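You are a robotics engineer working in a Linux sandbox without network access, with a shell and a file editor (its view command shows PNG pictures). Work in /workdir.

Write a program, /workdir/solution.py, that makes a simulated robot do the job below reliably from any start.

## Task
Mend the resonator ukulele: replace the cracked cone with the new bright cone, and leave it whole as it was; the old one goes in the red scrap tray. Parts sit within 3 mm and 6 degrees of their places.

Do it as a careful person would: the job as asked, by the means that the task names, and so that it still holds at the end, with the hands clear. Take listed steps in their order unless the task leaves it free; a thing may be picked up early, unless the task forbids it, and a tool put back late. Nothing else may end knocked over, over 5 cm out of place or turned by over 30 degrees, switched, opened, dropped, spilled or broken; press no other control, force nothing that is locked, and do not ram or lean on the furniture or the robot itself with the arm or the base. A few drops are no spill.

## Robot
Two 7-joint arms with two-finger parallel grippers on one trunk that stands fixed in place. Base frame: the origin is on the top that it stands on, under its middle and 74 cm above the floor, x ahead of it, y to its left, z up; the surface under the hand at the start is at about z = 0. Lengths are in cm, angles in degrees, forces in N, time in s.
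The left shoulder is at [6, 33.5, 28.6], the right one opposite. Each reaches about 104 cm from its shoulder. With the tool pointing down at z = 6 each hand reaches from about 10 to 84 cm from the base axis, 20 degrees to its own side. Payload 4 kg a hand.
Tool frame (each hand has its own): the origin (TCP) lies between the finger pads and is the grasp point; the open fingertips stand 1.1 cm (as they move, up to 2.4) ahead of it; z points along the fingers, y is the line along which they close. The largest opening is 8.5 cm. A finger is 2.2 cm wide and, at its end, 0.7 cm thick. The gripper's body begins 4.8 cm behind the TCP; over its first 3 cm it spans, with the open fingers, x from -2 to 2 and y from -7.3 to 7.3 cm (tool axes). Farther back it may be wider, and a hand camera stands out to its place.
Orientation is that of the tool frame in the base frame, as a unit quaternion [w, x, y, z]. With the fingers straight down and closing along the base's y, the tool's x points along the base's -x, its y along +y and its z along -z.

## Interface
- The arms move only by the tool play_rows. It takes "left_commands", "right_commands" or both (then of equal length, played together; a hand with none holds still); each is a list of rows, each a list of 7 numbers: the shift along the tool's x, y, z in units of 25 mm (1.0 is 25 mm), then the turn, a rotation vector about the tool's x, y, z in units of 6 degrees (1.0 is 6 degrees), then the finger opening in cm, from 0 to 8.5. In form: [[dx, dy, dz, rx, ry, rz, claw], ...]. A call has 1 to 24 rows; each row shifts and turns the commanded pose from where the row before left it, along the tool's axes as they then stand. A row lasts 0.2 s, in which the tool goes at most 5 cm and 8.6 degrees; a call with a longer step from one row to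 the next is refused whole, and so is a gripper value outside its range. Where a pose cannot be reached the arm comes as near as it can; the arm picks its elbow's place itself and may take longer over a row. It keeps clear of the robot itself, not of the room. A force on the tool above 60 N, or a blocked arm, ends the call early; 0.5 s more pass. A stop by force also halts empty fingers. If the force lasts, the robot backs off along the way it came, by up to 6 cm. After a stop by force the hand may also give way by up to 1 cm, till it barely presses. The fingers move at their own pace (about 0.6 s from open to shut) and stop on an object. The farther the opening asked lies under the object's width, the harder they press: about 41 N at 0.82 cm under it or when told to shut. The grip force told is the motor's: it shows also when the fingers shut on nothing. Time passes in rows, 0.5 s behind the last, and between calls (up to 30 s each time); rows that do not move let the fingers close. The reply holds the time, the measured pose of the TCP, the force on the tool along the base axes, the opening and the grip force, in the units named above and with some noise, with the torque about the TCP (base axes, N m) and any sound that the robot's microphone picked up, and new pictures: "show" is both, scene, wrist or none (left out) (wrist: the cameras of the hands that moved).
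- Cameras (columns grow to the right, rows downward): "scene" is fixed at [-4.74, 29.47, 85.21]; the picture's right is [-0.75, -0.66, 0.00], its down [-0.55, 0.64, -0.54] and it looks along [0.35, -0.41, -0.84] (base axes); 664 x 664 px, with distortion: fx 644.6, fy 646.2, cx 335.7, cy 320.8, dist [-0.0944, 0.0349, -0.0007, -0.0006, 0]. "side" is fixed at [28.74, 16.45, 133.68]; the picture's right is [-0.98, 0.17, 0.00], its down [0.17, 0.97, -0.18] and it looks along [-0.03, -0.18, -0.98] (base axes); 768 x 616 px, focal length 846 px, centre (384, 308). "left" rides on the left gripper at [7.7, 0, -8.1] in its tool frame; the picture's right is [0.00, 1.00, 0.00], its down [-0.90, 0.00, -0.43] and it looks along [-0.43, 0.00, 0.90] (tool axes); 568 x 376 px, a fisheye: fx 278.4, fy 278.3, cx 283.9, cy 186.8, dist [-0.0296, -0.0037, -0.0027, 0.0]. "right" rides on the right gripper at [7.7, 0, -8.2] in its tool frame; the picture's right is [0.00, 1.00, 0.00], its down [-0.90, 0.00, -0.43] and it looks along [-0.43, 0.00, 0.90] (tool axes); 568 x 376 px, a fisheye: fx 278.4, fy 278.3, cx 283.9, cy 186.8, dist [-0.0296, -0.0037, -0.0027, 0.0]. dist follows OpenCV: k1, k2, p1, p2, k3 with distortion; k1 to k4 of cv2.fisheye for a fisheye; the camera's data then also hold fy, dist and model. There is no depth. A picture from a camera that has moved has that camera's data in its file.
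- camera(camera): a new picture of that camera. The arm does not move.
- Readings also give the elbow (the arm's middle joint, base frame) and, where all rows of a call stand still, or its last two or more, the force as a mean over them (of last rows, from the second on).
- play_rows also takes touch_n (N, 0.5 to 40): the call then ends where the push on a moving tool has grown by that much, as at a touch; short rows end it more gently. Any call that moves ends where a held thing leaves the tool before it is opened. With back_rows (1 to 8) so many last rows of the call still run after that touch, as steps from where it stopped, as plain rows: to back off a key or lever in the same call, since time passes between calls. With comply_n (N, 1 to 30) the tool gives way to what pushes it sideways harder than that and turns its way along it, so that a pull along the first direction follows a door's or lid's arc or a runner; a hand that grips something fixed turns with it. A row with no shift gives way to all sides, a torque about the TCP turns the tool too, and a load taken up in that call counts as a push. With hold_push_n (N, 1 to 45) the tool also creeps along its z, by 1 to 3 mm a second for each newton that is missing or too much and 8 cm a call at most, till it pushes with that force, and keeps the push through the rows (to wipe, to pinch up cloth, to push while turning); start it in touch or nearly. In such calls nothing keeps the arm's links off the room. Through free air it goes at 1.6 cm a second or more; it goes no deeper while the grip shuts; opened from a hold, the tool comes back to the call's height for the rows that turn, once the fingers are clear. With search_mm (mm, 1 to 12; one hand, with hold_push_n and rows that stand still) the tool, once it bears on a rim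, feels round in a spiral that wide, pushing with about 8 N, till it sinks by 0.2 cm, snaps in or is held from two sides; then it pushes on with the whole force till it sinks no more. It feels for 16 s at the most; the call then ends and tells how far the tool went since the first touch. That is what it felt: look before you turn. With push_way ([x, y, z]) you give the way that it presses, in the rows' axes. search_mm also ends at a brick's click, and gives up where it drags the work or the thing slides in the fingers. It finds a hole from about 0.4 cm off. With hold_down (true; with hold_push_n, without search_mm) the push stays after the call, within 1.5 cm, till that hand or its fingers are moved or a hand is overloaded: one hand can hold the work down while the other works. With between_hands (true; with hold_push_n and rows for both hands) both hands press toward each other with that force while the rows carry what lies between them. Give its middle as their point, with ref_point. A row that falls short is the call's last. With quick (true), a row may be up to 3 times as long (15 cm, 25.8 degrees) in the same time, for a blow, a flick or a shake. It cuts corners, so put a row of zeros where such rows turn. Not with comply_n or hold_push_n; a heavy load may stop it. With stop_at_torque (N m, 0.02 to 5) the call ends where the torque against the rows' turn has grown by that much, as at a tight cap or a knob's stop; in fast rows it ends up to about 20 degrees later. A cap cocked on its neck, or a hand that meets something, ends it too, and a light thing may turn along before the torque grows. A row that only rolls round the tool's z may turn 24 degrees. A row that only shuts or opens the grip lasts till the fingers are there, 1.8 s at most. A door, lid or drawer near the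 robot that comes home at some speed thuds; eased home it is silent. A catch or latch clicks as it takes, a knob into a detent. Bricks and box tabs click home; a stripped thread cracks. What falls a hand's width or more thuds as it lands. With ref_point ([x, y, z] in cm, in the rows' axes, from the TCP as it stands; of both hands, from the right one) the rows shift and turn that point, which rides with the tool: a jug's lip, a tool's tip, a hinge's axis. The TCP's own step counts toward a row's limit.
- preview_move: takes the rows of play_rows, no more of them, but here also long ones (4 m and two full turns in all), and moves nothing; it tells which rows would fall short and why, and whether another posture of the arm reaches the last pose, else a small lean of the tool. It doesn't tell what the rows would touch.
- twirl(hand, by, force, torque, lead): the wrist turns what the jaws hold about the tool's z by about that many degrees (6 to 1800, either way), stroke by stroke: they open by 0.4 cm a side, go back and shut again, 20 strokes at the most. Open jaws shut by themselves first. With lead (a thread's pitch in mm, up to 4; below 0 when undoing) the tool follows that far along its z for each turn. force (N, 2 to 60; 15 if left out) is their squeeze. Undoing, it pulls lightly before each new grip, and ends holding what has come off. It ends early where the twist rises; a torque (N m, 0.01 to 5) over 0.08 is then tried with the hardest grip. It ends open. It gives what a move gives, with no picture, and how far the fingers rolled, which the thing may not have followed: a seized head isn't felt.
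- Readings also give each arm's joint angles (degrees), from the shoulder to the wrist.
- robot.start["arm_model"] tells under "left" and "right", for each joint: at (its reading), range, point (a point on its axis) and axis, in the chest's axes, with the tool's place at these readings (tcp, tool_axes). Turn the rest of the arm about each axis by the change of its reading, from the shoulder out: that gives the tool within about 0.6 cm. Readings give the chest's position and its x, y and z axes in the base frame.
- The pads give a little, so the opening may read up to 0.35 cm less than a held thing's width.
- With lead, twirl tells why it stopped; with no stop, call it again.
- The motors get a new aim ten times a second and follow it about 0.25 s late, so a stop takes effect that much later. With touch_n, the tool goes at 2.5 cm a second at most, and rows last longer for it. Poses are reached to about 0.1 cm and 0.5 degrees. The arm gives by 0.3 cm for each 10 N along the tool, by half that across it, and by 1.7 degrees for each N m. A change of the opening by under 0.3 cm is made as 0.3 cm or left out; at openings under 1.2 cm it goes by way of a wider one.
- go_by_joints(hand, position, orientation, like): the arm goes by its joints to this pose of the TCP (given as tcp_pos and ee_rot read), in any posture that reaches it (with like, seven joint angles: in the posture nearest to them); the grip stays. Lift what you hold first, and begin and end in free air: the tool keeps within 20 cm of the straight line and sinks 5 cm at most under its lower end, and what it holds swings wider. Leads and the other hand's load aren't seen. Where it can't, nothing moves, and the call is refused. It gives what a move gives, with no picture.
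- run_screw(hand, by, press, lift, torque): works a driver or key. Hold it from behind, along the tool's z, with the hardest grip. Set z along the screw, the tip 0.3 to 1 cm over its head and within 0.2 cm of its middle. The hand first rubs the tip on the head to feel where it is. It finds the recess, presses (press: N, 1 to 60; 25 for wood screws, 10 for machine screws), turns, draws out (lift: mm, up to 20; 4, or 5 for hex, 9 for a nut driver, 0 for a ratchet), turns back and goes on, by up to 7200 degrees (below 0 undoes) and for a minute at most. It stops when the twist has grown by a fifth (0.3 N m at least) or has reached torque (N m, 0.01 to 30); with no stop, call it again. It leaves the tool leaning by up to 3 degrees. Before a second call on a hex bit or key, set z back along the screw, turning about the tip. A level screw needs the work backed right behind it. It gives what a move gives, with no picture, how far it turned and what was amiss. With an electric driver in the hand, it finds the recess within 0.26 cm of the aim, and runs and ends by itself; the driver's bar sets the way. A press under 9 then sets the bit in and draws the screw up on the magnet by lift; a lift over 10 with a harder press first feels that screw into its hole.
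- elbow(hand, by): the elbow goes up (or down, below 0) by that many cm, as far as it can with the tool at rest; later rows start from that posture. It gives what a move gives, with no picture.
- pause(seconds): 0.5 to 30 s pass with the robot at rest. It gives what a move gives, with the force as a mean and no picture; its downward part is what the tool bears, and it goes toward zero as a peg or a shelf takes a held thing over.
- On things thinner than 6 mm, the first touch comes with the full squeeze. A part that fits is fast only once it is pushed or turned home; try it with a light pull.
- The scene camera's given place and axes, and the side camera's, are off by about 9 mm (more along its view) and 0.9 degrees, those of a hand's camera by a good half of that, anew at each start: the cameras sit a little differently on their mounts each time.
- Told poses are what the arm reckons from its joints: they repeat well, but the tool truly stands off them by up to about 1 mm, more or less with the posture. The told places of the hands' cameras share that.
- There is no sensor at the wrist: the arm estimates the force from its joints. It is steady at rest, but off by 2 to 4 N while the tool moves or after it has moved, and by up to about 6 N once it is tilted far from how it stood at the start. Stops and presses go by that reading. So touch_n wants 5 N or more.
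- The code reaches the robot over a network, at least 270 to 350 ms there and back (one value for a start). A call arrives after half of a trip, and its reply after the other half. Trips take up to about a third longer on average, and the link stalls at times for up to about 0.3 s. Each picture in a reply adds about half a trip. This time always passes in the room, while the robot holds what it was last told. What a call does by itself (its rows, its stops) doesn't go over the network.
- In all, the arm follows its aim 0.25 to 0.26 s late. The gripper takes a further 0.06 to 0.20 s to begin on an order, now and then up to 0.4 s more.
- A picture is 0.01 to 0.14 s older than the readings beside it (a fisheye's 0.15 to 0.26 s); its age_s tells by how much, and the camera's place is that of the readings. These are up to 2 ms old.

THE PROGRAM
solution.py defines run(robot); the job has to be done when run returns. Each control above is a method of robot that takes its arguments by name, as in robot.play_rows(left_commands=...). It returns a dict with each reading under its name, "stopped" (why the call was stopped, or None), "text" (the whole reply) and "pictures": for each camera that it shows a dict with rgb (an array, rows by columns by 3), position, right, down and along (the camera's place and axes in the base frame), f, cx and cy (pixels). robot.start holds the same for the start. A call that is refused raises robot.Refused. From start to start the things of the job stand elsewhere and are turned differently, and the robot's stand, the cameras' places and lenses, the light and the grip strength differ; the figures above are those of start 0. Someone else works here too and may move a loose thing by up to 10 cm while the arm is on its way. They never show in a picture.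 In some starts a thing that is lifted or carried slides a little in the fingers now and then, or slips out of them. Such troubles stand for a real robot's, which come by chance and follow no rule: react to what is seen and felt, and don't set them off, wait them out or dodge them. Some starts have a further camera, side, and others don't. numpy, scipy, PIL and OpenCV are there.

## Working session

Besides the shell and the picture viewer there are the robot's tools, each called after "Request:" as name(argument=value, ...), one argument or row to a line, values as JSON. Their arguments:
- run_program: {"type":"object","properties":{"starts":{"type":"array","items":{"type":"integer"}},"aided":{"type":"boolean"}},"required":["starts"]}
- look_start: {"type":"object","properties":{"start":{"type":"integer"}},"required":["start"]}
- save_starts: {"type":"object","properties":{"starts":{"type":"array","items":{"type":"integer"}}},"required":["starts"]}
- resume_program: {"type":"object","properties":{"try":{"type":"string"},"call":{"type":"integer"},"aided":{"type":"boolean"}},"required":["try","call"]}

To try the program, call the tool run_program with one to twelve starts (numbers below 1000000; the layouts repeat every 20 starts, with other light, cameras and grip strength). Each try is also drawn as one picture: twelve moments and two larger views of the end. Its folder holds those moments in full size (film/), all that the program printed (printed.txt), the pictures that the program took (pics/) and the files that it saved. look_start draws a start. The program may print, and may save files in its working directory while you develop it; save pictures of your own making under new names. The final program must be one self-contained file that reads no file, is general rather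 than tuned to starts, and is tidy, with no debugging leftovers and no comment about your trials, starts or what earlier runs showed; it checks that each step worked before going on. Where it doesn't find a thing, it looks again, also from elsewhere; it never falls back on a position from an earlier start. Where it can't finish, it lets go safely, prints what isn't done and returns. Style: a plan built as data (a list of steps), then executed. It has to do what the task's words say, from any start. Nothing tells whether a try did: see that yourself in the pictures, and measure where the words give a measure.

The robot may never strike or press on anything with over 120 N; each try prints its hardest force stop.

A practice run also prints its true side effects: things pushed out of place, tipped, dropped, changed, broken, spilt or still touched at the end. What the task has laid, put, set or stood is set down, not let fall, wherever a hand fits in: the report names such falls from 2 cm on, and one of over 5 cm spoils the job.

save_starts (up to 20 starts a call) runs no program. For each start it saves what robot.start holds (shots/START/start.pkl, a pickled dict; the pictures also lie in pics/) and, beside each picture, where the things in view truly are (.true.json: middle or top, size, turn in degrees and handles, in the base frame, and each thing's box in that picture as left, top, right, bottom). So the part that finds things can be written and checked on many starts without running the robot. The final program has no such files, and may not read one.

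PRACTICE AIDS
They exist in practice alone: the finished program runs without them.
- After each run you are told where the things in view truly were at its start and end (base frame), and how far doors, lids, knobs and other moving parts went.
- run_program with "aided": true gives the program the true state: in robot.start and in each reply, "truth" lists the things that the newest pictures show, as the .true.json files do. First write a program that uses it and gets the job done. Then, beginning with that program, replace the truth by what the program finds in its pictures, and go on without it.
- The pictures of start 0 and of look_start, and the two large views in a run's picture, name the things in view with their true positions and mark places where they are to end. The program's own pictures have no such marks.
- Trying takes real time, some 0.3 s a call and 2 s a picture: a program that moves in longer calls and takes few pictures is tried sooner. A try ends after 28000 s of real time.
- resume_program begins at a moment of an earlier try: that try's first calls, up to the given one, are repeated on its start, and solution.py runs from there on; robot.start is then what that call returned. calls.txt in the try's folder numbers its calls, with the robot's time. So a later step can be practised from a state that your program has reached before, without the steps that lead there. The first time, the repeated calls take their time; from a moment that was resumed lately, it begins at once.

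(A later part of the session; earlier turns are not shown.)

```bash
cd /workdir && cat dev/p3_view.py
```

```text
# --------------------------------------------------------------------------------- pictures

def fingertip(opening):
    """How far the fingertips stand ahead of the TCP."""
    return 2.4 - 1.3 * (opening / 8.5) ** 2.5


def finger_hulls(opening):
    """Corner points of the convex pieces that make up the gripper, in the tool frame."""
    inner, tip = opening / 2, fingertip(opening)
    pad = [(x, y, z) for x in (-1.1, 1.1) for y, z in
           ((inner, tip), (inner + 0.7, tip), (inner + 1.5, tip - 3.8), (inner, tip - 3.8))]
    link = [(x, y, z) for x in (-1.9, 1.9) for y, z in
            ((inner + 0.3, tip - 3.4), (inner + 2.6, tip - 3.6), (6.2 + inner / 4, -6.3), (0.0, -7.0))]
    return [np.array(hull) * (1, side, 1) for hull in (pad, link) for side in (-1, 1)]


def white_of(colours, percent):
    """The hue of the palest few percent of the colours that are not overexposed."""
    colours = colours[colours.max(1) <= max(238, np.percentile(colours.max(1), 20))]
    white = np.median(colours[colours.min(1) >= np.percentile(colours.min(1), 100 - percent)], axis=0)
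    return 255 * white / white.max()


class View:
    """A picture from the fisheye camera of a hand."""

    def __init__(self, picture, arm, ukulele=None):
        self.arm, self.tool, self.opening, self.ukulele = arm, arm.tool, arm.width, ukulele
        axes = np.transpose([picture["right"], picture["down"], picture["along"]])
        self.told = Pose(picture["position"], Rotation.from_matrix(axes).as_matrix())
        self.focal = np.array([picture["f"], picture["fy"]])
        self.middle = np.array([picture["cx"], picture["cy"]])
        self.lens = np.r_[picture["dist"][::-1], 1.0]
        self.raw = cv2.GaussianBlur(picture["rgb"].astype(np.float32), (0, 0), 0.7)
        if arm.white is None:
            arm.white = white_of(self.raw.reshape(-1, 3), 12)
        self.rgb = self.raw / arm.white.astype(np.float32)
        self.clear, self.likeness = self.clear_pixels(), {}

    @property
    def camera(self):
        return self.told.nudged(self.arm.mount)

    def project(self, points, camera=None):
        q = (camera or self.camera).inverse()(points)
        side = np.hypot(q[..., 0], q[..., 1]) + 1e-9
        angle = np.minimum(np.arctan2(side, q[..., 2]), 1.5)
        return q[..., :2] * (angle * np.polyval(self.lens, angle ** 2) / side)[..., None] * self.focal + self.middle

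    def at_height(self, pixels, z):
        """The points at this height that the pixels look at."""
        flat = (pixels - self.middle) / self.focal
        angle = bent = np.linalg.norm(flat, axis=-1, keepdims=True)
        for _ in range(6):
            angle = bent / np.polyval(self.lens, angle ** 2)
        camera = self.camera
        ray = np.concatenate([unit(flat) * np.sin(angle), np.cos(angle)], -1) @ camera.R.T
        return camera.p + ray * ((z - camera.p[2]) / np.minimum(ray[..., 2], -0.05))[..., None]

    def clear_pixels(self):
        """The part of the picture that lies inside the lens's circle and beside the fingers."""
        clear = np.zeros(self.rgb.shape[:2], np.uint8)
        cv2.circle(clear, tuple(int(v) for v in self.middle), int(1.03 * self.focal[0]), 1, -1)
        for hull in finger_hulls(self.opening):
            cv2.fillConvexPoly(clear, cv2.convexHull(self.project(self.tool(hull)).astype(np.int32)), 0)
        return cv2.erode(clear, np.ones((7, 7), np.uint8), borderValue=0)

    @staticmethod
    def read(image, pixels):
        flat = pixels.reshape(-1, pixels.shape[-2], 2).astype(np.float32)
        return cv2.remap(image, flat, None, cv2.INTER_LINEAR).reshape(pixels.shape[:-1] + image.shape[2:])

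    def shows(self, points, pixels):
        """Which of the points are in the picture, behind neither the fingers nor the ukulele's top."""
        shown = self.read(self.clear, pixels) > 0
        if self.ukulele is not None:
            eye = self.camera.p
            crossing = eye + (points - eye) * ((eye[2] - BODY_TOP) / (eye[2] - points[..., 2:]))
            shown &= (off_wood(self.ukulele.inverse()(crossing)) > 0.2) | (points[..., 2] > BODY_TOP - 0.7)
        return shown

    @cached_property
    def spots(self):
        """Centres of the small dark spots on bright ground."""
        grey = self.rgb.mean(2)
        ground = cv2.morphologyEx(grey, cv2.MORPH_CLOSE, cv2.getStructuringElement(cv2.MORPH_ELLIPSE, (15, 15)))
        depth = (1 - grey / (ground + 0.03)) * (ground > 0.35)
        floor = np.maximum(0.5 * cv2.dilate(depth, np.ones((7, 7), np.uint8)), 0.17)
        count, labels, stats, _ = cv2.connectedComponentsWithStats((depth > floor).astype(np.uint8), connectivity=4)
        small = [k for k in range(1, count) if stats[k, 4] >= 3 and stats[k, 2:4].max() <= 14]
        centres = ndimage.center_of_mass(np.maximum(depth - 0.8 * floor, 0), labels, small)
        return np.array(centres + [(-99, -99)])[:, ::-1]

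    def like(self, colour):
        """How well each pixel fits a colour, from 0 to 1."""
        if colour not in self.likeness:
            red, green, leeway, least, most = COLOURS[colour]
            off = np.linalg.norm(self.hues - np.float32([red, green]), axis=2) / leeway
            light = self.rgb.max(2) + 1e-3
            fits = ramp(off, 1.25, 0.75) * ramp(light, 0.8 * least, 1.2 * least + 1e-3) * ramp(light, 1.2 * most, 0.8 * most)
            self.likeness[colour] = fits.astype(np.float32)
        return self.likeness[colour]

    @cached_property
    def hues(self):
        return -np.diff(np.log(cv2.GaussianBlur(self.rgb, (0, 0), 0.8) + 0.01), axis=2)


# ---------------------------------------------------------------------------------- finding

# Model points, the pixels where they were seen, the directions in which those are known, and
# how many were looked for.
Match = namedtuple("Match", "view points pixels normals sought")
# How far a thing may lie from a guess: shifts in cm and turns in radians, along its own axes.
LOOSE = np.array([2.0, 2.0, 1.0, 0.15, 0.15, 0.3])
FLAT = np.array([2.0, 2.0, 0.0, 0.0, 0.0, 0.3])
PINCHED = np.array([1.0, 0.0, 1.0, 0.0, 0.15, 0.0])


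def match_edges(view, edges, pose, reach):
    """Look across each visible edge of the model for the picture's edge."""
    points, first, second = pose(edges[:, :3]), edges[:, 3:6] @ pose.R.T, edges[:, 6:9] @ pose.R.T
    sight, pixels = view.camera.p - points, view.project(points)
    seen = ((sight * first).sum(1) * (sight * second).sum(1) < 0) & view.shows(points, pixels)
    edges, points, first, second, pixels = (a[seen] for a in (edges, points, first, second, pixels))
    if not seen.any():
        return Match(view, points, pixels, pixels, 0)
    along = unit(view.project(points + 0.01 * np.cross(first, second)) - pixels)
    normals = along[:, ::-1] * (1, -1)
    normals *= np.sign(((view.project(points + 0.01 * (first + second)) - pixels) * normals).sum(1))[:, None]
    steps = np.arange(-reach - 1.0, reach + 1.01, 0.5)
    across = pixels[:, None] + normals[:, None] * steps[:, None]
    profile = np.mean([view.read(view.rgb, across + t * along[:, None]) for t in (-1.5, 0, 1.5)], axis=0)
    jump, steps = profile[:, :-4] - profile[:, 4:], steps[2:-2]
    strength = np.linalg.norm(jump, axis=2) * (jump[..., :2].sum(2) * edges[:, 9:] >= 0)
    peaks = (strength[:, 1:-1] >= strength[:, :-2]) & (strength[:, 1:-1] > strength[:, 2:])
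    peaks &= view.read(view.clear, across[:, 3:-3]) > 0
    rating = peaks * np.sqrt(strength[:, 1:-1]) * np.exp(-0.7 * (steps[1:-1] / reach) ** 2)
    rows, best = np.arange(len(edges)), rating.argmax(1) + 1
    before, peak, after = (strength[rows, best + k] for k in (-1, 0, 1))
    offset = steps[best] + 0.25 * (before - after) / np.minimum(before - 2 * peak + after, -1e-6)
    found = (rating.max(1) > 0) & (peak > 0.016 + 0.05 * profile[rows, best + 2].mean(1))
    pixels = pixels + normals * offset[:, None]
    return Match(view, edges[found, :3], pixels[found], normals[found], len(edges))


def match_dots(view, dots, pose, reach):
    """Pair the model's dots with the picture's spots; each pair counts along both axes, and doubly."""
    points = pose(dots)
    pixels = view.project(points)
    seen = view.shows(points, pixels)
    distance = np.linalg.norm(pixels[:, None] - view.spots, axis=2)
    found = seen & (distance.min(1) < reach)
    return Match(view, dots[found].repeat(2, 0), view.spots[distance.argmin(1)[found]].repeat(2, 0),
                 np.tile(2 * np.eye(2), (found.sum(), 1)), 2 * seen.sum())


def misses(match, pose, camera=None):
    return ((match.view.project(pose(match.points), camera) - match.pixels) * match.normals).sum(1)


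def hits(matches, pose):
    return sum((np.abs(misses(m, pose)) < np.linalg.norm(m.normals, axis=1)).sum() for m in matches)


def adjust(residuals, x, leeway, scatter):
    """Robust least squares; leeway tells how far each unknown is expected to lie from zero."""
    for _ in range(3):
        r = residuals(x)
        J = np.transpose([(residuals(x + 1e-4 * e) - r) / 1e-4 for e in np.eye(len(x))])
        weights = (scatter / (scatter ** 2 + r ** 2)) ** 2
        x = x - np.linalg.solve(J.T * weights @ J + np.diag(leeway ** -2.0), J.T @ (weights * r) + x / leeway ** 2)
    return x


def fit(views, thing, guess, reach=8.0, leeway=None):
    """Draw the thing's edges and dots onto those in the pictures."""
    if leeway is None:
        leeway = LOOSE if thing.steepest else FLAT
    leeway, edges = leeway * (1, 1, 1, 1, 1, thing.period > 0) + 1e-5, np.vstack(thing.outlines)

    def matches(pose, reach, dots):
        return ([match_edges(view, edges, pose, reach) for view in views]
                + [match_dots(view, dots, pose, reach) for view in views if dots is not None])

    def settle(guess, reaches, dots=None):
        x = np.zeros(6)
        for reach in reaches:
            found = matches(guess.nudged(x), reach, dots)
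            x = adjust(lambda x: np.concatenate([misses(m, guess.nudged(x)) for m in found]), x, leeway, 0.3 * reach)
        return guess.nudged(x)

    pose = settle(guess, np.geomspace(reach, 2.0, 5))
    if thing.period and leeway[5] > 0.1:
        span = 48 if thing.period == 360 else 22.5
        pose = max((pose.spun(angle) for angle in sorted(np.arange(-span, span + 1, 1.5), key=abs)),
                   key=lambda pose: sum(len(m.points) for m in matches(pose, 2.0, thing.dots)))
    return settle(pose, (4.0, 3.0, 2.0), thing.dots)


def colour_shares(views, thing, places, turns):
    """For each patch of the thing and each of many poses, the share that has the right colour."""
    shares = []
    for colour, patch, weight in thing.patches:
        points, right, count = places[:, None] + patch @ turns.transpose(0, 2, 1), 0.0, 0.0
        for view in views:
            pixels = view.project(points)
            shown, like = view.shows(points, pixels), view.read(view.like(colour), pixels)
            right += np.where(shown, like if weight > 0 else 1 - like, 0.15).sum(1)
            count += np.where(shown, 1.0, 0.3).sum(1)
        shares.append(right / count)
    return np.array(shares)


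def shares(views, thing, pose):
    """For each outline and patch of the thing at this pose, the share that the pictures bear out."""
    groups = [[match_edges(view, edges, pose, 3.5) for view in views] for edges in thing.outlines]
    if thing.dots is not None:
        groups.append([match_dots(view, thing.dots, pose, 2.0) for view in views])
    return np.r_[[(hits(group, pose) + 1.5) / (sum(m.sought for m in group) + 3) for group in groups],
                 colour_shares(views, thing, pose.p[None], pose.R[None])[:, 0]]


def sunk(view, thing, places, turns):
    """For each of many poses, how deep a part would lie in the table or in the ukulele's body."""
    rim, ground = places[:, None] + circle(thing.radius - 0.7, 0.3, 12) @ turns.transpose(0, 2, 1), 0.0
    if view.ukulele is not None and thing.highest:
        local = view.ukulele.inverse()(rim)
        ground = (off_body(local) < 0) * np.where(off_wood(local) < -0.3, BODY_TOP, WELL_FLOOR)
    return (ground - rim[..., 2]).max(1)


def propose(views, thing, guess, within, steepest):
    """The poses where the colours fit best: random tries, each bettered in shrinking steps."""
    random, view, count = np.random.default_rng(0), views[-1], 4000
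    colour, patch, _ = thing.patches[0]
    rows, columns = np.nonzero((view.like(colour) > 0.5) & (view.clear > 0))
    if not len(rows):
        return []
    picks, lifts, tilts = random.integers(len(rows), size=count), float(thing.highest > 0), float(steepest > 0)
    heading, spin = random.uniform(-180, 180, (2, count)) * (1.0 if lifts else 0.25)
    angles = np.c_[heading, steepest * random.random(count), guess.yaw + spin - heading]
    turns = Rotation.from_euler("ZXZ", angles, degrees=True).as_matrix()
    offsets = np.einsum("nij,nj->ni", turns, patch[random.integers(len(patch), size=count)])
    heights = thing.highest * random.random(count) ** 2 + offsets[:, 2]
    places = view.at_height(np.c_[columns, rows][picks], heights) - offsets
    weights = np.abs([weight for _, _, weight in thing.patches])

    def score(places, turns):
        tilt = np.arccos(np.clip(turns[:, 2, 2], -1, 1))
        wrong = (tilt > np.radians(steepest + 1)) | (places[:, 2] > thing.highest + 0.1)
        wrong |= np.linalg.norm(places[:, :2] - guess.p[:2], axis=1) > within
        doubt = tilt + 2 * np.maximum(sunk(view, thing, places, turns), 0)
        return weights @ colour_shares(views, thing, places, turns) / weights.sum() - 0.05 * doubt - wrong

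    def varied(order, alike, most):
        kept = []
        for k in order:
            if (np.linalg.norm(places[kept, :2] - places[k, :2], axis=1) < thing.radius).sum() < alike:
                kept.append(k)
        return kept[:most]

    kept = varied(np.argsort(-score(places, turns))[:600], 8, 32)
    places, turns, rows = places[kept], turns[kept], np.arange(len(kept))
    for size in np.geomspace(1, 0.12, 16):
        noise = size * random.normal(size=(len(kept), 24, 7)) * (random.random((len(kept), 24, 7)) < 0.5)
        noise[:, 0] = 0
        sight = unit(places - view.camera.p)[:, None]
        tried = places[:, None] + thing.radius * noise[..., :3] * (0.2, 0.2, 0.1 * lifts) + 2 * lifts * noise[..., 3:4] * sight
        spun = Rotation.from_rotvec((noise[..., 4:] * (0.2 * tilts, 0.2 * tilts, 0.6)).reshape(-1, 3)).as_matrix()
        spun = spun.reshape(len(kept), 24, 3, 3) @ turns[:, None]
        scores = score(tried.reshape(-1, 3), spun.reshape(-1, 3, 3)).reshape(len(kept), 24)
        places, turns = tried[rows, scores.argmax(1)], spun[rows, scores.argmax(1)]
    best = scores.max(1)
    return [Pose(places[k], turns[k]) for k in varied(np.argsort(-best), 4, 8) if best[k] > 0.6]


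def find(views, thing, guess, within=0.0):
    """The thing's pose at the guess, or else anywhere within that distance of it; None if unseen."""
    view = views[-1]

    def merit(pose):
        seen = shares(views, thing, pose)
        holes = np.linalg.norm(view.at_height(view.spots, pose.p[2] + 1.0) - pose.p, axis=1) < thing.radius - 0.5
        if sunk(view, thing, pose.p[None], pose.R[None]) > 0.7 or thing is BRIGHT and holes.sum() > 15:
            return 0.0
        edges = seen[:-len(thing.patches)]
        if pose.gap(guess)[0] < 1.0 and edges.min() > 0.55:
            return max(edges.mean(), seen.mean())       # where it is expected, glare may hide its colours
        return seen.mean() if seen.min() > 0.3 and seen[0] > 0.5 else 0.0

    def best_of(poses):
        angles = (0,) if thing.dots is None else (0, 45, 90, 135)
        return max((pose.spun(angle) for pose in poses for angle in angles), key=merit)

    best = best_of([fit(views, thing, guess)])
    for steepest in sorted({0, thing.steepest}):
        if within and merit(best) < 0.82:
            proposed = propose(views, thing, guess, within, steepest)
            best = best_of([best] + [fit(views, thing, pose, 10.0) for pose in proposed])
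    if merit(best) < 0.68:
        return None
    turned = wrap(guess.yaw - best.yaw)
    return best.spun(thing.period * np.round(turned / thing.period) if thing.period else turned)


def calibrate(views, cover):
    """Learn how a camera sits on its mount, and its white, from the holes of the seated cover plate."""
    arm, matches = views[0].arm, []
    for view in views:
        pose = find([view], COVER, cover, 8.0)
        if pose is not None:
            pose = pose.spun(45 * np.round(wrap(cover.yaw - pose.yaw) / 45))
            matches.append(match_dots(view, COVER.dots, pose, 2.0))
    if len(matches) < len(views) - 1:
        raise Trouble(f"the {arm.hand} camera does not see the cover plate well enough")

    def residuals(x):
        return np.concatenate([misses(m, cover.nudged(x[6:]), m.view.told.nudged(x[:6])) for m in matches])

    x = np.zeros(12)
    for scatter in (30.0, 5.0, 1.0):
        x = adjust(residuals, x, np.r_[np.full(3, 1.0), np.full(3, 0.02), FLAT + 1e-5], scatter)
    if np.median(np.abs(residuals(x))) > 0.8:
        raise Trouble(f"the {arm.hand} camera's views of the cover plate disagree")
    arm.mount, cover = x[:6], cover.nudged(x[6:])
    ring = cover(circle(7.7, 0.85, 40))
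    pixels = [view.project(ring) for view in views]
    arm.white = white_of(np.vstack([v.read(v.raw, p)[v.shows(ring, p)] for v, p in zip(views, pixels)]), 100)
    return cover
```

```bash
cd /workdir && cat dev/p2_arm.py dev/p4_bench.py
```

```text
# ------------------------------------------------------------------------------------- arms

# Corners of the open gripper and its camera, in the tool frame.
HAND_OUTLINE = np.array([[0, 0, 2.4], [0, 7.3, -5], [0, -7.3, -5], [0, 5, 1], [0, -5, 1], [10, 0, -8]], float)
# Upper arm leaning back and hand high: the whole top is then free for the other arm.
REST_JOINTS = np.array([0.0, -18.0, -15.0, 68.0, 0.0, 115.0, 150.0])


class Chain:
    """Kinematics of one arm, from the model that the robot tells."""

    def __init__(self, start, hand):
        model = start["arm_model"][hand]
        chest = Pose(start["chest position"], np.array(start["chest axes"]).T)
        self.at, self.range = np.array(model["at"]), np.array(model["range"])
        self.points, self.axes = chest(model["point"]), unit(np.array(model["axis"]) @ chest.R.T)
        self.tool = chest * Pose(model["tcp"], Rotation.from_quat(np.roll(start[hand + "_ee_rot"], -1)).as_matrix())
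        self.shoulder = self.points[1]
        self.side = np.sign(self.shoulder[1])

    def forward(self, joints):
        """For rows of joint angles: tool positions, tool rotations, joint points and joint axes."""
        joints = np.atleast_2d(joints)
        R, t = np.tile(np.eye(3), (len(joints), 1, 1)), np.zeros((len(joints), 3))
        points, axes = [], []
        for point, axis, angle in zip(self.points, self.axes, np.radians(joints - self.at).T):
            points.append(R @ point + t)
            axes.append(R @ axis)
            R = R @ Rotation.from_rotvec(np.outer(angle, axis)).as_matrix()
            t = points[-1] - R @ point
        return R @ self.tool.p + t, R @ self.tool.R, np.stack(points, 1), np.stack(axes, 1)

    def pose(self, joints):
        p, R, _, _ = self.forward(joints)
        return Pose(p[0], R[0])

    def bearing(self, p):
        return np.degrees(np.arctan2(p[..., 1] - self.shoulder[1], p[..., 0] - self.shoulder[0]))

    def spare_reach(self, p):
        """How far places lie inside the ring that the hand reaches when it points down."""
        distance = flat_length(p - self.shoulder)
        return np.minimum(distance - 27.0, 72.0 - distance)

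    def solve(self, tool, spare=6.0):
        """The elbow-up posture that reaches the pose with some degrees to spare, or None."""
        joints = np.array([self.bearing(tool.p - 25 * tool.R[:, 2]) * self.axes[0, 2], 30, 0, 90, 0, 60, 0])
        joints[6] = self.axes[0, 2] * (hand_yaw(tool.R) - hand_yaw(self.pose(joints).R))
        for _ in range(40):
            p, R, points, axes = (a[0] for a in self.forward(joints))
            miss = np.r_[tool.p - p, 20 * Rotation.from_matrix(tool.R @ R.T).as_rotvec()]
            if np.linalg.norm(miss) < 0.02:
                joints = wrap(joints)
                free = (joints > self.range[:, 0] + spare) & (joints < self.range[:, 1] - spare)
                return joints if free.all() and joints[3] > 20 else None
            J = np.vstack([np.cross(axes, p - points).T, 20 * axes.T]) * [1, 1, 0.2, 1, 1, 1, 1]
            step = np.degrees(J.T @ np.linalg.solve(J @ J.T + 4 * np.eye(6), miss)) * [1, 1, 0.2, 1, 1, 1, 1]
            joints = joints + step * min(1.0, 20 / np.abs(step).max())
        return None

    def outline(self, joints):
        """Elbow, wrist and the hand's corners for rows of joint angles."""
        p, R, points, _ = self.forward(joints)
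        return np.concatenate([points[:, [3, 5]], p[:, None] + HAND_OUTLINE @ R.transpose(0, 2, 1)], 1)

    def route(self, start, goal):
        """Postures from start to goal that stay inboard, high and off the trunk.

        Nothing is known of the walls, so the arm goes no farther out, ahead or down than its own
        shoulder line or than the two ends of the way show to be free.
        """
        ends = self.outline([start, goal])
        out = np.maximum((ends[..., 1] * self.side).max(0), abs(self.shoulder[1]) + 1.0) + 0.3
        out[2:] = max(out[2:].max(), abs(self.shoulder[1]) + 5.0)
        ahead, low = max(ends[..., 0].max() + 2.0, self.shoulder[0] + 42.0), min(ends[..., 2].min() - 0.5, 30.0)

        def cost(way):
            steps = np.vstack([np.linspace(a, b, 20) for a, b in zip(way, way[1:])])
            pts = self.outline(steps)
            near_post = np.minimum(14.0 - pts[..., 0], 24.0 - pts[..., 1] * self.side)
            excess = (pts[..., 1] * self.side - out, pts[..., 0] - ahead, low - pts[..., 2],
                      near_post - max(near_post[0].max(), near_post[-1].max(), 0.0))
            return sum(max(e.max(), 0.0) for e in excess), np.abs(np.diff(way, axis=0)).max(1).sum()

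        if cost([start, goal])[0] == 0:
            return [start, goal]
        # With the upper arm upright the first and third joints can unwind against each other.
        upright = [np.array([q[0], 0, wrap(q[0] - 20), 75, 0, 105, q[6]]) for q in (start, goal)]
        best = min(np.linspace(start, goal, 4), np.array([start, *upright, goal]), key=cost)
        excess, length = cost(best)
        random = np.random.default_rng(0)
        for attempt in range(2000):
            way = best.copy()
            way[1:3] += random.normal(0, random.choice([3, 10, 30]), (2, 7)) * (random.random((2, 7)) < 0.4)
            way[1:3] = np.clip(way[1:3], self.range[:, 0] + 5, self.range[:, 1] - 5)
            e, l = cost(way)
            if 200 * e + l < 200 * excess + length:
                best, excess, length = way, e, l
            if excess == 0 and attempt > 200:
                break
        if excess > 0.5:
            raise Trouble("no safe way for the arm")
        return list(best)


class Arm:
    """One arm: straight moves by rows, long moves by joints, the jaws and the camera."""

    def __init__(self, robot, hand, bench):
        self.robot, self.hand, self.bench, self.reply = robot, hand, bench, robot.start
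        self.chain = Chain(robot.start, hand)
        self.aim = self.tool            # the pose that the robot was last told
        self.opening = min(self.width, 8.5)
        self.mount = np.zeros(6)        # how the camera truly sits against its told place
        self.white = None
        self.holding = None
        self.hold = None                # the held part's pose in the tool frame

    @property
    def tool(self):
        rotation = Rotation.from_quat(np.roll(self.reply[self.hand + "_ee_rot"], -1))
        return Pose(self.reply[self.hand + "_tcp_pos"], rotation.as_matrix())

    @property
    def joints(self):
        return np.array(self.reply[self.hand + "_joint angles"], float)

    @property
    def width(self):
        return self.reply[self.hand + "_grip_width"]

    def call(self, control, **arguments):
        """Use one of the robot's controls; returns why it was stopped, if it was."""
        try:
            self.reply = getattr(self.robot, control)(**arguments)
        except self.robot.Refused as refusal:
            raise Trouble(f"{control} was refused: {refusal}") from refusal
        stopped = self.reply["stopped"] or ""
        if stopped:
            self.aim = self.tool
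        if self.holding and ("left the tool" in stopped or abs(self.width - self.holding.width) > 0.3):
            part, self.holding, self.aim = self.holding, None, self.tool
            self.bench.fell(part, self.tool * self.hold)
            raise Trouble(f"the {part.name} slipped out of the fingers")
        return stopped

    def play(self, rows, **options):
        return self.call("play_rows", **{self.hand + "_commands": np.array(rows, float).tolist()}, **options)

    def move(self, *goals, step=3.0, touch=None):
        """Go straight from goal to goal; True if a touch ended the move."""
        way = [self.aim]
        for goal in goals:
            start = way[-1]
            distance, angle = start.gap(goal)
            count = int(np.ceil(max(distance / step, angle / 7.0, 0.1)))
            way += [start.toward(goal, (k + 1) / count) for k in range(count)]
        steps = [a.inverse() * b for a, b in zip(way, way[1:])]
        rows = [[*s.p / 2.5, *Rotation.from_matrix(s.R).as_rotvec(degrees=True) / 6, self.opening] for s in steps]
        for first in range(0, len(rows), 24):
            self.aim = way[min(first + 24, len(rows))]
            stopped = self.play(rows[first:first + 24], **({"touch_n": touch} if touch else {}))
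            distance, angle = self.tool.gap(self.aim)
            if touch and "force" in stopped:
                return True
            if stopped or distance > 0.8 or angle > 3:
                self.aim = self.tool
                raise Trouble(f"the {self.hand} hand did not get there: {stopped or 'it fell short'}")
        # The told pose is known only through the readings, which scatter a little round it.
        self.aim = self.aim.toward(self.tool, 0.5)
        return False

    def swing(self, joints):
        """Go to a posture by the joints, in short hops so that the arm keeps to the planned way."""
        way = self.chain.route(self.joints, joints)
        for a, b in zip(way, way[1:]):
            hops = int(np.ceil(np.abs((b - a) * [1, 1, 1, 1, 1, 1, 0.5]).max() / 45))
            for like in np.linspace(a, b, hops + 1)[1:]:
                goal = self.chain.pose(like)
                stopped = self.call("go_by_joints", hand=self.hand, position=goal.p.tolist(), like=like.tolist(),
                                    orientation=np.roll(Rotation.from_matrix(goal.R).as_quat(), 1).tolist())
                self.aim = self.tool
                if stopped:
                    raise Trouble(f"the {self.hand} arm was stopped: {stopped}")

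    def jaws(self, opening):
        if opening != self.opening:
            self.opening = opening
            self.play([[0, 0, 0, 0, 0, 0, opening]])

    def push(self, force):
        """Push along the fingers for a moment and ease off again; returns what was heard."""
        self.play([[0, 0, 0, 0, 0, 0, self.opening]] * 8, hold_push_n=force)
        heard = str(self.reply.get("heard"))
        self.play([[0, 0, -0.25, 0, 0, 0, self.opening]] * 4)
        self.aim = self.tool
        return heard

    def look(self):
        return View(self.robot.camera(camera=self.hand)["pictures"][self.hand], self, self.bench.places.get(UKULELE))


# ------------------------------------------------------------------------------------ bench

TALL = 28.0                             # whatever is neither bare top nor part of the job counts as this high
CELLS = np.stack(np.meshgrid(np.arange(-10.0, 90.0), np.arange(-70.0, 80.0), 0.0, indexing="ij"), -1)[:, :, 0]


def hand_points(opening):
    """Points on the fingers, the gripper, its camera and the wrist, in the tool frame."""
    body = [(10.0, y, z) for y in (-2.5, 2.5) for z in (-6.5, -11.0)]
    return np.vstack([*finger_hulls(opening), body, circle(4.5, -13.0, 8), circle(5.5, -22.0, 8)])


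def part_points(part):
    """Points on the underside of a part."""
    return np.vstack([circle(part.radius, 0, 20), circle(0.6 * part.radius, 0, 10), circle(0.2 * part.radius, 0, 4)])


class Bench:
    """Where the things of the job are, and how much room there is round them."""

    def __init__(self):
        self.places = {}
        self.rooms = np.full(CELLS.shape[:2], 99.0)

    def chart(self, views):
        """Map the bare top, each cell from the view that looks down on it most steeply."""
        pixels = [view.project(CELLS) for view in views]
        steep = np.array([unit(v.camera.p - CELLS)[..., 2] * v.shows(CELLS, p) for v, p in zip(views, pixels)])
        hues = np.choose(steep.argmax(0)[..., None], [v.read(v.hues, p) for v, p in zip(views, pixels)])
        seen, off = steep.max(0) > 0.5, self.off_things(CELLS)
        top = np.median(hues[seen & (off > 3) & (off < 8)], axis=0)
        low = seen & (np.linalg.norm(hues - top, axis=2) < 0.15) | (off < 3.0)
        self.rooms = ndimage.distance_transform_edt(~ndimage.binary_opening(~low, np.ones((3, 3))))

    def fell(self, part, pose):
        """Until it is seen again, a dropped part is taken to lie level under where it was lost."""
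        self.places[part] = level(*pose.p[:2], self.height(pose.p[None], 0.0, part)[0], pose.yaw)

    def room(self, points):
        """Distance to the nearest tall thing."""
        cells = np.moveaxis((points - CELLS[0, 0])[..., :2], -1, 0)
        return ndimage.map_coordinates(self.rooms, cells, order=1, mode="nearest")

    def solids(self, points, but):
        """For each thing, how far the points lie outside its outline, and its top."""
        for thing, pose in self.places.items():
            if thing is UKULELE:
                yield off_wood(pose.inverse()(points)), thing.height
            elif thing is TRAY:
                yield np.abs(pose.inverse()(points)[..., :2]).max(-1) - thing.radius, thing.height
            elif thing is not but:
                corners = pose(np.vstack([circle(thing.radius), circle(0.3 * thing.radius, thing.height)]))
                yield flat_length(points - pose.p) - thing.radius, corners[:, 2].max()

    def off_things(self, points, but=None):
        in_well = flat_length(points - self.places[UKULELE].p) - UKULELE.radius
        return np.min([in_well] + [off for off, _ in self.solids(points, but)], axis=0)

    def height(self, points, margin, but=None):
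        """Height of the things of the job within the margin of each point."""
        tops = [top * ramp(off, margin + 0.5, margin - 0.5) for off, top in self.solids(points, but)]
        return np.max(tops + [np.zeros(points.shape[:-1])], axis=0)

    def crowding(self, points, but=None):
        """How badly a set of points on the hand crowds the things round it."""
        tall = np.minimum(3.0 - self.room(points), TALL - points[..., 2])
        low = self.height(points, 0.7, but) + 0.2 - points[..., 2]
        return np.maximum(tall, 0).max(-1) ** 2 + np.maximum(low, 0).max(-1) + np.maximum(low, 0).mean(-1)

    def spots(self, part, chains):
        """Bare places for a part, each with a cost: near, roomy and well within reach is best."""
        cells = CELLS[::2, ::2].reshape(-1, 3)
        room, off = self.room(cells) - part.radius, self.off_things(cells, part) - part.radius
        reach = np.max([chain.spare_reach(cells) for chain in chains], axis=0)
        way = flat_length(cells - self.places[part].p) + flat_length(cells - self.places[UKULELE].p)
        costs = 0.1 * way + np.maximum(6 - room, 0) + 0.7 * np.maximum(6 - off, 0) + 0.5 * np.maximum(8 - reach, 0)
        free = np.nonzero((room > 1.5) & (off > 1.5) & (reach > 0))[0]
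        return [(costs[k], cells[k]) for k in sorted(free, key=costs.__getitem__)[:40]]

    def way(self, arm, goal):
        """Tool poses toward the goal: round tall things, and just high enough over the others."""
        start, chain = arm.aim, arm.chain
        points, gap = hand_points(arm.opening), 3.0
        if arm.holding:
            points, gap = np.vstack([points, arm.hold(part_points(arm.holding))]), 1.4
        share = np.linspace(0, 1, 19)
        aside = np.stack(np.meshgrid(np.arange(-24, 25, 4), np.arange(-24, 25, 4), 0), -1).reshape(-1, 1, 3)
        places = start.p + np.outer(share, goal.p - start.p) + aside * np.sin(np.pi * share)[:, None]

        # The wrist rolls evenly, the way round which its range allows.
        joints, bearings = chain.solve(goal), chain.bearing(places)
        if joints is None:
            raise Trouble(f"the {arm.hand} hand cannot reach {np.round(goal.p)}")
        roll, wanted = hand_yaw(goal.R) - hand_yaw(start.R), (joints[6] - arm.joints[6]) * chain.axes[0, 2]
        roll -= bearings[0, -1] - bearings[0, 0]
        roll += 360 * np.round((wanted - roll) / 360)
        yaws = hand_yaw(start.R) + bearings - bearings[:, :1] + roll * share
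        first, last = (Pose(np.zeros(3), turn("z", -hand_yaw(end.R)) @ end.R) for end in (start, goal))
        turns = turn("z", yaws.reshape(-1, 1)).reshape(*yaws.shape, 3, 3) @ [first.toward(last, s).R for s in share]

        swept = places[:, :, None] + points @ turns.transpose(0, 1, 3, 2)
        lifts = np.maximum((self.height(swept, gap, arm.holding) + gap - swept[..., 2]).max(-1), 0)
        lifts = np.maximum(ndimage.maximum_filter1d(places[..., 2] + lifts, 3), places[..., 2]) - places[..., 2]
        tight = np.maximum(np.minimum(3.5 - self.room(swept), TALL - swept[..., 2] - lifts[..., None]), 0).max(-1)
        short = np.maximum(2.0 - chain.spare_reach(places), 0)
        length = np.linalg.norm(np.diff(places, axis=1), axis=2).sum(1)
        best = np.argmin(length + lifts.mean(1) + 30 * (tight ** 2 + short ** 2).mean(1))
        return [Pose(p + lift * UP, R) for p, lift, R in zip(places[best], lifts[best], turns[best])]
```

```bash
cd /workdir && cat dev/p5_job.py
```

```text
# -------------------------------------------------------------------------------------- job

# High places from which the hands overlook the top; each arm comes and goes by its first one.
LOOKOUTS = {"left": [hand_down([34, 18, 33]), hand_down([46, 36, 33], 35), hand_down([24, -5, 33])],
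            "right": [hand_down([27, -5, 33]), hand_down([42, -14, 33]), hand_down([30, 12, 33])]}
# Views of the seated cover plate for the left camera, as x, y, z and yaw; the right one's are mirrored.
CALIBRATION = [(0, 0, 14.6, 0), (-2, -7, 9.6, 0), (-5, 4, 11.6, 45), (0, -1, 9.1, 90)]
HOVER = 8.0
TOUCH = 6.0

Transfer = namedtuple("Transfer", "cost arm hold goal")


def holds(part):
    """The ways to hold a part, each as a cost and the part's pose in the tool frame."""
    for yaw in range(0, 360, part.period or 15):
        for lean in (0, -15, 15, -30, 30):
            tips = hand_down([0, 0, part.grip - 2.4 + 1.1 * abs(np.sin(np.radians(lean)))], yaw)
            yield abs(lean) / 6, Pose(tips.p, tips.R @ turn("y", lean)).backed(2.4).inverse()


class Job:
    """The steps of the repair. Only one arm at a time is out over the top."""

    def __init__(self, robot):
        self.bench = Bench()
        self.places = self.bench.places
        self.arms = [Arm(robot, hand, self.bench) for hand in HANDS]
        self.arm = None

    # ------------------------------------------------------------------------ getting about

    def go(self, arm, tool):
        if arm is not self.arm:
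            self.withdraw()
            arm.swing(arm.chain.solve(LOOKOUTS[arm.hand][0]))
            self.arm = arm
        if np.dot(arm.aim.gap(tool), (1.0, 0.1)) > 0.05:
            arm.move(*self.bench.way(arm, tool), tool)

    def withdraw(self):
        if self.arm:
            self.go(self.arm, LOOKOUTS[self.arm.hand][0])
            self.arm.swing(REST_JOINTS)
            self.arm = None

    def strains(self, arm, tools, part=None):
        """How awkward each tool pose is: crowded, leaning, far round on the wrist or barely in reach."""
        p, R = np.array([tool.p for tool in tools]), np.array([tool.R for tool in tools])
        points = p[:, None] + hand_points(part.opening if part else arm.opening) @ R.transpose(0, 2, 1)
        roll = arm.chain.side * (hand_yaw(R) - arm.chain.bearing(p)) % 360
        lean = np.degrees(np.arccos(np.clip(-R[:, 2, 2], -1, 1)))
        return (self.bench.crowding(points, part) + lean / 10 + np.abs(roll - 50) / 90 + 0.2 * np.maximum(20 - roll, 0)
                + np.maximum(3 - arm.chain.spare_reach(p), 0) + 3.0 * (arm is not self.arm))

    def over(self, point, arms):
        """The arm and the pose from which it best looks down on a point."""
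        tools = [hand_down(point + (dx, dy, 14.0), yaw) for yaw in range(0, 360, 15)
                 for dx, dy in ((0, 0), (-5, 0), (5, 0), (0, -5), (0, 5))]
        options = [(cost + flat_length(tool.p - point) / 3, arm, tool)
                   for arm in arms for cost, tool in zip(self.strains(arm, tools), tools)]
        for _, arm, tool in sorted(options, key=lambda option: option[0])[:60]:
            if arm.chain.solve(tool) is not None:
                return arm, tool
        raise Trouble(f"no hand gets over {np.round(point)}")

    # ------------------------------------------------------------------------------ looking

    def look_twice(self, arm, tool):
        """Views from beside the pose and from the pose itself, which together tell heights well."""
        sides = [tool.shifted(by * tool.R[:, 1]) for by in (-5.0, 5.0)]
        sides = [sides[k] for k in np.argsort(self.strains(arm, sides)) if arm.chain.solve(sides[k]) is not None]
        views = []
        for pose in sides[:1] + [tool]:
            self.go(arm, pose)
            views.append(arm.look())
        return views

    def spot(self, thing, views, within=15.0):
        """Note the thing's place if the views show it."""
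        pose = find(views, thing, self.places[thing], within)
        if pose is not None:
            self.places[thing] = pose
        return pose is not None

    def search(self, thing):
        """Look for a thing that is not where it was, from above that place and from the lookouts."""
        last = self.places[thing]
        posts = [self.over(last.p + 8 * UP, self.arms)]
        posts += [(arm, tool) for arm in sorted(self.arms, key=lambda arm: arm is not self.arm) for tool in LOOKOUTS[arm.hand]]
        for (arm, tool), within in zip(posts, [25.0] + 6 * [50.0]):
            self.go(arm, tool)
            arm.jaws(8.5)
            if self.spot(thing, [arm.look()], within):
                if self.spot(thing, self.look_twice(*self.over(self.places[thing].p, self.arms))):
                    return
                self.places[thing] = last
        raise Trouble(f"the {thing.name} is nowhere to be seen")

    def inspect(self, thing, arm):
        """Measure a thing from above; returns the views."""
        for _ in range(2):
            views = self.look_twice(*self.over(self.places[thing].p.clip((-99, -99, 3 * (thing is UKULELE))), [arm]))
            if self.spot(thing, views):
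                return views
            self.search(thing)
        raise Trouble(f"the {thing.name} is not seen clearly")

    def check_grip(self):
        """See how the held part sits in the fingers now."""
        arm, part = self.arm, self.arm.holding
        views = [arm.look()]
        pose = fit(views, part, arm.tool * arm.hold, 12.0, PINCHED if part.period else LOOSE)
        if shares(views, part, pose)[0] > 0.5:
            arm.hold = arm.tool.inverse() * pose

    # ----------------------------------------------------------------------------- handling

    def choose(self, part, goals):
        """The arm, the hold and the goal that make the easiest transfer; goals come with their costs."""
        options, pose, ways = [], self.places[part], list(holds(part))
        for arm in self.arms:
            costs = self.strains(arm, [pose * hold.inverse() for _, hold in ways], part) + [cost for cost, _ in ways]
            for k in np.argsort(costs)[:8]:
                hold, grasp = ways[k][1], pose * ways[k][1].inverse()
                if all(arm.chain.solve(tool) is not None for tool in (grasp, grasp.backed(HOVER))):
                    ends = self.strains(arm, [goal * hold.inverse() for _, goal in goals], part)
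                    options += [Transfer(costs[k] + end + cost, arm, hold, goal) for end, (cost, goal) in zip(ends, goals)]
        for option in sorted(options, key=lambda option: option.cost)[:150]:
            release = option.goal * option.hold.inverse()
            if all(option.arm.chain.solve(tool) is not None for tool in (release, release.backed(HOVER))):
                return option
        raise Trouble(f"no hand can take the {part.name} where it has to go")

    def take(self, part, goals):
        """Close in on the part, looking again on the way, and lift it; returns the goal chosen for it."""
        for _ in range(5):
            _, arm, hold, goal = self.choose(part, goals())
            planned = self.places[part]
            self.go(arm, (planned * hold.inverse()).backed(HOVER))
            arm.jaws(part.opening)
            views = self.look_twice(arm, arm.aim)
            if not self.spot(part, views):
                self.search(part)
                continue
            seen = self.places[part]
            if np.dot(planned.gap(seen), (1.0, 0.1)) > 2.0:
                continue
            blocked = arm.move((seen * hold.inverse()).backed(2.5), step=1.5, touch=12.0)
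            view = arm.look()
            if not blocked and self.spot(part, [view]) and flat_length(self.places[part].p - seen.p) < 0.4:
                self.places[part] = fit(views + [view], part, seen, 3.0)
                grasp = self.places[part] * hold.inverse()
                arm.move(grasp.backed(2.0))
                arm.move(grasp, step=0.5, touch=8.0)
                arm.jaws(0.0)
                if abs(arm.width - part.width) < 0.25:
                    arm.holding, arm.hold = part, arm.tool.inverse() * self.places[part] if arm.tool.gap(grasp)[0] > 0.3 else hold
                    self.lift()
                    return goal
            arm.jaws(part.opening)
            arm.move(arm.aim.backed(HOVER), step=1.5)
        raise Trouble(f"the {part.name} could not be gripped")

    def lift(self):
        """Ease the gripped part free; one that lies under the neck is drawn out sideways first."""
        arm, part, ukulele = self.arm, self.arm.holding, self.places[UKULELE]
        local = ukulele.inverse() * self.places[part]
        under = local(part_points(part))
        if ((off_neck(under) < 0.5) & (off_body(under) > 0) & (under[:, 2] < 2.0)).any():
            away = unit(from_neck(local.p)) * (part.radius + 2.0 - off_neck(local.p))
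            arm.move(arm.aim.shifted(0.3 * UP), arm.aim.shifted(0.3 * UP + ukulele.R @ away), step=0.8)
        arm.move(arm.aim.shifted(1.2 * UP), step=0.4)
        self.check_grip()

    def put(self, goal, sink=0.0):
        """Carry the held part over the goal, lower it till it rests there, and let go."""
        arm, part = self.arm, self.arm.holding
        arm.move(*self.bench.way(arm, goal * arm.hold.inverse()), step=2.0)
        for _ in range(4):
            for _ in range(3):
                self.check_grip()
                above = goal.shifted((sink + 0.8) * UP) * arm.hold.inverse()
                if np.dot(arm.aim.gap(above), (1.0, 0.1)) < 0.4:
                    break
                arm.move(above.at_height(max(above.p[2], arm.aim.p[2])))
                if arm.move(above, step=0.5, touch=8.0):
                    arm.move(arm.aim.shifted(UP))
            arm.move(above)
            touched = arm.move(goal.shifted(-0.8 * UP) * arm.hold.inverse(), step=0.2, touch=TOUCH)
            if touched and (arm.tool * arm.hold).p[2] - goal.p[2] < (0.6 * min(sink, 1.0) or 0.8):
                return self.release()
            arm.move(above.at_height(max(above.p[2], arm.aim.p[2] + 0.8)), step=0.5)
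        raise Trouble(f"the {part.name} does not go down into its place")

    def release(self):
        arm, part = self.arm, self.arm.holding
        arm.holding, self.places[part] = None, arm.tool * arm.hold
        arm.move(arm.aim.shifted(0.1 * UP))
        arm.jaws(part.opening)
        arm.move(arm.aim.backed(HOVER), step=1.5)

    def free_hand(self):
        """After a setback: set down what is still held, close by if there is room, and back off."""
        arm = self.arm
        if arm and arm.holding:
            part, goals = arm.holding, self.parking(arm.holding)
            tools = [goal * arm.hold.inverse() for _, goal in goals]
            order = np.argsort(self.strains(arm, tools, part) + [cost for cost, _ in goals])
            try:
                self.put(next(goals[k][1] for k in order if arm.chain.solve(tools[k]) is not None))
            except (Trouble, StopIteration):
                if arm.holding:
                    arm.move(arm.aim.at_height(2.0), step=0.3, touch=TOUCH)
                    self.release()
        if arm and arm.aim.p[2] < 16.0:
            arm.move(arm.aim.at_height(16.0), step=1.5)

    # -------------------------------------------------------------------------------- goals

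    def spins(self, part, pose):
        """The pose at every yaw, costing more the farther the part has to be turned."""
        return [(abs(spin) / 90, level(*pose, self.places[part].yaw + spin)) for spin in range(-180, 180, 15)]

    def parking(self, part):
        spots = self.bench.spots(part, [arm.chain for arm in self.arms])
        return [(cost + more, goal) for cost, place in spots for more, goal in self.spins(part, place)[::2]]

    def seat_of(self, part):
        ukulele = self.places[UKULELE]
        middle = self.places[BRIGHT].p if part is BISCUIT else ukulele.p
        return level(*middle[:2], SEATS[part].height, ukulele.yaw)

    def seats(self, part):
        seat = self.seat_of(part)
        return [(0.0, seat), (20.0, seat.spun(180))] if part.period else self.spins(part, seat.p)

    def seated(self, part, views):
        if not self.spot(part, views):
            return False
        off = self.seat_of(part).inverse() * self.places[part]
        turned = abs(wrap(off.yaw, part.period)) if part.period else 0.0
        return flat_length(off.p) < 0.3 and abs(off.p[2]) < 0.25 and max(off.tilt, turned) < 4.0

    # -------------------------------------------------------------------------------- steps

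    def clear_view(self):
        for arm in self.arms:
            inboard = arm.aim.p.clip((-99, -30, -99), (99, 30, 99))
            arm.move(Pose(inboard, arm.aim.R))
        self.arms[0].swing(REST_JOINTS)

    def adjust_cameras(self):
        for arm in self.arms[::-1]:
            for tool in LOOKOUTS[arm.hand]:
                self.go(arm, tool)
                cover = find([arm.look()], COVER, self.places.get(COVER, tool.at_height(0.0) * hand_down([0, 0, 0])), 60.0)
                if cover is not None:
                    break
            else:
                raise Trouble("the cover plate is nowhere to be seen")
            cover, views = level(*cover.p[:2], SEATS[COVER].height, cover.yaw), []
            for x, y, z, yaw in CALIBRATION:
                self.go(arm, hand_down(cover.p + (x, y * arm.chain.side, z), yaw * arm.chain.side))
                views.append(arm.look())
            self.places[COVER] = calibrate(views, cover)

    def survey(self):
        arm, cover, views = self.arms[0], self.places[COVER], []
        for tool in LOOKOUTS[arm.hand]:
            self.go(arm, tool)
            views.append(arm.look())
        found = [find(views, WHOLE_UKULELE, cover.at_height(0.0).spun(angle)) for angle in (0, 180)]
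        found = [pose for pose in found if pose is not None]
        if not found:
            raise Trouble("the ukulele's neck is not seen")
        ukulele = self.places[UKULELE] = max(found, key=lambda pose: shares(views, WHOLE_UKULELE, pose).mean())
        for part in (COVER, BISCUIT, CRACKED):
            self.places[part] = ukulele.at_height(SEATS[part].height)
        for view in views:
            view.ukulele = ukulele
        for thing in (TRAY, BRIGHT):
            self.places[thing] = ukulele
            if not any(self.spot(thing, views[:k + 1], 60.0) for k in range(len(views))[::-1]):
                self.search(thing)
        self.bench.chart(views)

    def set_aside(self, part):
        self.put(self.take(part, lambda: self.parking(part)))
        if not self.spot(part, [self.arm.look()]) or self.bench.off_things(self.places[part].p, part) < part.radius:
            raise Trouble(f"the {part.name} does not lie where it was put")

    def scrap(self, part):
        def goals():
            return self.spins(part, self.places[TRAY].p + TRAY_FLOOR * UP)

        self.inspect(TRAY, self.choose(part, goals()).arm)
        self.put(self.take(part, goals))
        views = self.inspect(TRAY, self.arm)
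        off = self.spot(part, views) and self.places[TRAY].inverse() * self.places[part]
        if not off or np.abs(off.p - TRAY_FLOOR * UP).max() > 1.3 or off.tilt > 5:
            raise Trouble(f"the {part.name} does not lie flat in the tray")

    def seat(self, part):
        if flat_length(self.places[part].p - self.places[UKULELE].p) < UKULELE.radius + part.radius:
            self.set_aside(part)
        base = SEATS[part].base
        views = self.inspect(UKULELE, self.choose(part, self.seats(part)).arm)
        if base and not self.seated(base, views):
            raise Unseated(base)
        self.put(self.take(part, lambda: self.seats(part)), SEATS[part].sink)
        if not self.seated(part, self.look_twice(self.arm, self.arm.aim)):
            raise Trouble(f"the {part.name} does not sit in its place")

    def press_home(self, part):
        """Push on the middle of the strap with shut fingers until the plate snaps in."""
        arm, pose = self.arm, self.places[part]
        tools = [pose * hand_down([0, 0, part.height + fingertip(0.0)], yaw) for yaw in (0, 180)]
        tool = tools[np.argmin(self.strains(arm, tools, part))]
        self.go(arm, tool.backed(4.0))
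        arm.jaws(0.0)
        arm.move(tool.backed(0.8), step=1.0)
        snapped = False
        for force in (22.0, 30.0):
            if not snapped:
                arm.move(tool.backed(-0.5), step=0.2, touch=TOUCH)
                snapped = "snap" in arm.push(force)
        arm.move(tool.backed(HOVER), step=1.5)
        arm.jaws(part.opening)
        if not self.seated(part, self.look_twice(arm, arm.aim)) or not snapped:
            raise Unseated(part)


# ------------------------------------------------------------------------------------- plan

Step = namedtuple("Step", "words action things")

PLAN = [
    Step("clear the view", Job.clear_view, ()),
    Step("adjust the hand cameras on the cover plate", Job.adjust_cameras, ()),
    Step("find the things and the free room", Job.survey, ()),
    Step("lift off the cover plate", Job.set_aside, (COVER,)),
    Step("lift off the biscuit", Job.set_aside, (BISCUIT,)),
    Step("lay the cracked cone in the red tray", Job.scrap, (CRACKED,)),
    Step("set the bright cone in the well", Job.seat, (BRIGHT,)),
    Step("set the biscuit on the cone", Job.seat, (BISCUIT,)),
    Step("put the cover plate back", Job.seat, (COVER,)),
    Step("press the cover plate home", Job.press_home, (COVER,)),
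    Step("take the hands away", Job.withdraw, ()),
]
MOST_SETBACKS = 15


def run(robot):
    job, todo, setbacks = Job(robot), list(PLAN), 0
    while todo and setbacks < MOST_SETBACKS:
        step = todo[0]
        try:
            if step.action is not Job.withdraw and setbacks:
                job.free_hand()
            step.action(job, *step.things)
            print("done:", todo.pop(0).words)
        except Trouble as trouble:
            setbacks += 1
            print(f"setback ({step.words}): {trouble}")
            if isinstance(trouble, Unseated):
                todo.insert(0, next(s for s in PLAN if s.action is Job.seat and s.things == (trouble.part,)))
    if todo:
        try:
            job.free_hand()
            job.withdraw()
        except Trouble as trouble:
            print("the hands could not be cleared:", trouble)
        print("not done:", "; ".join(step.words for step in todo))
```

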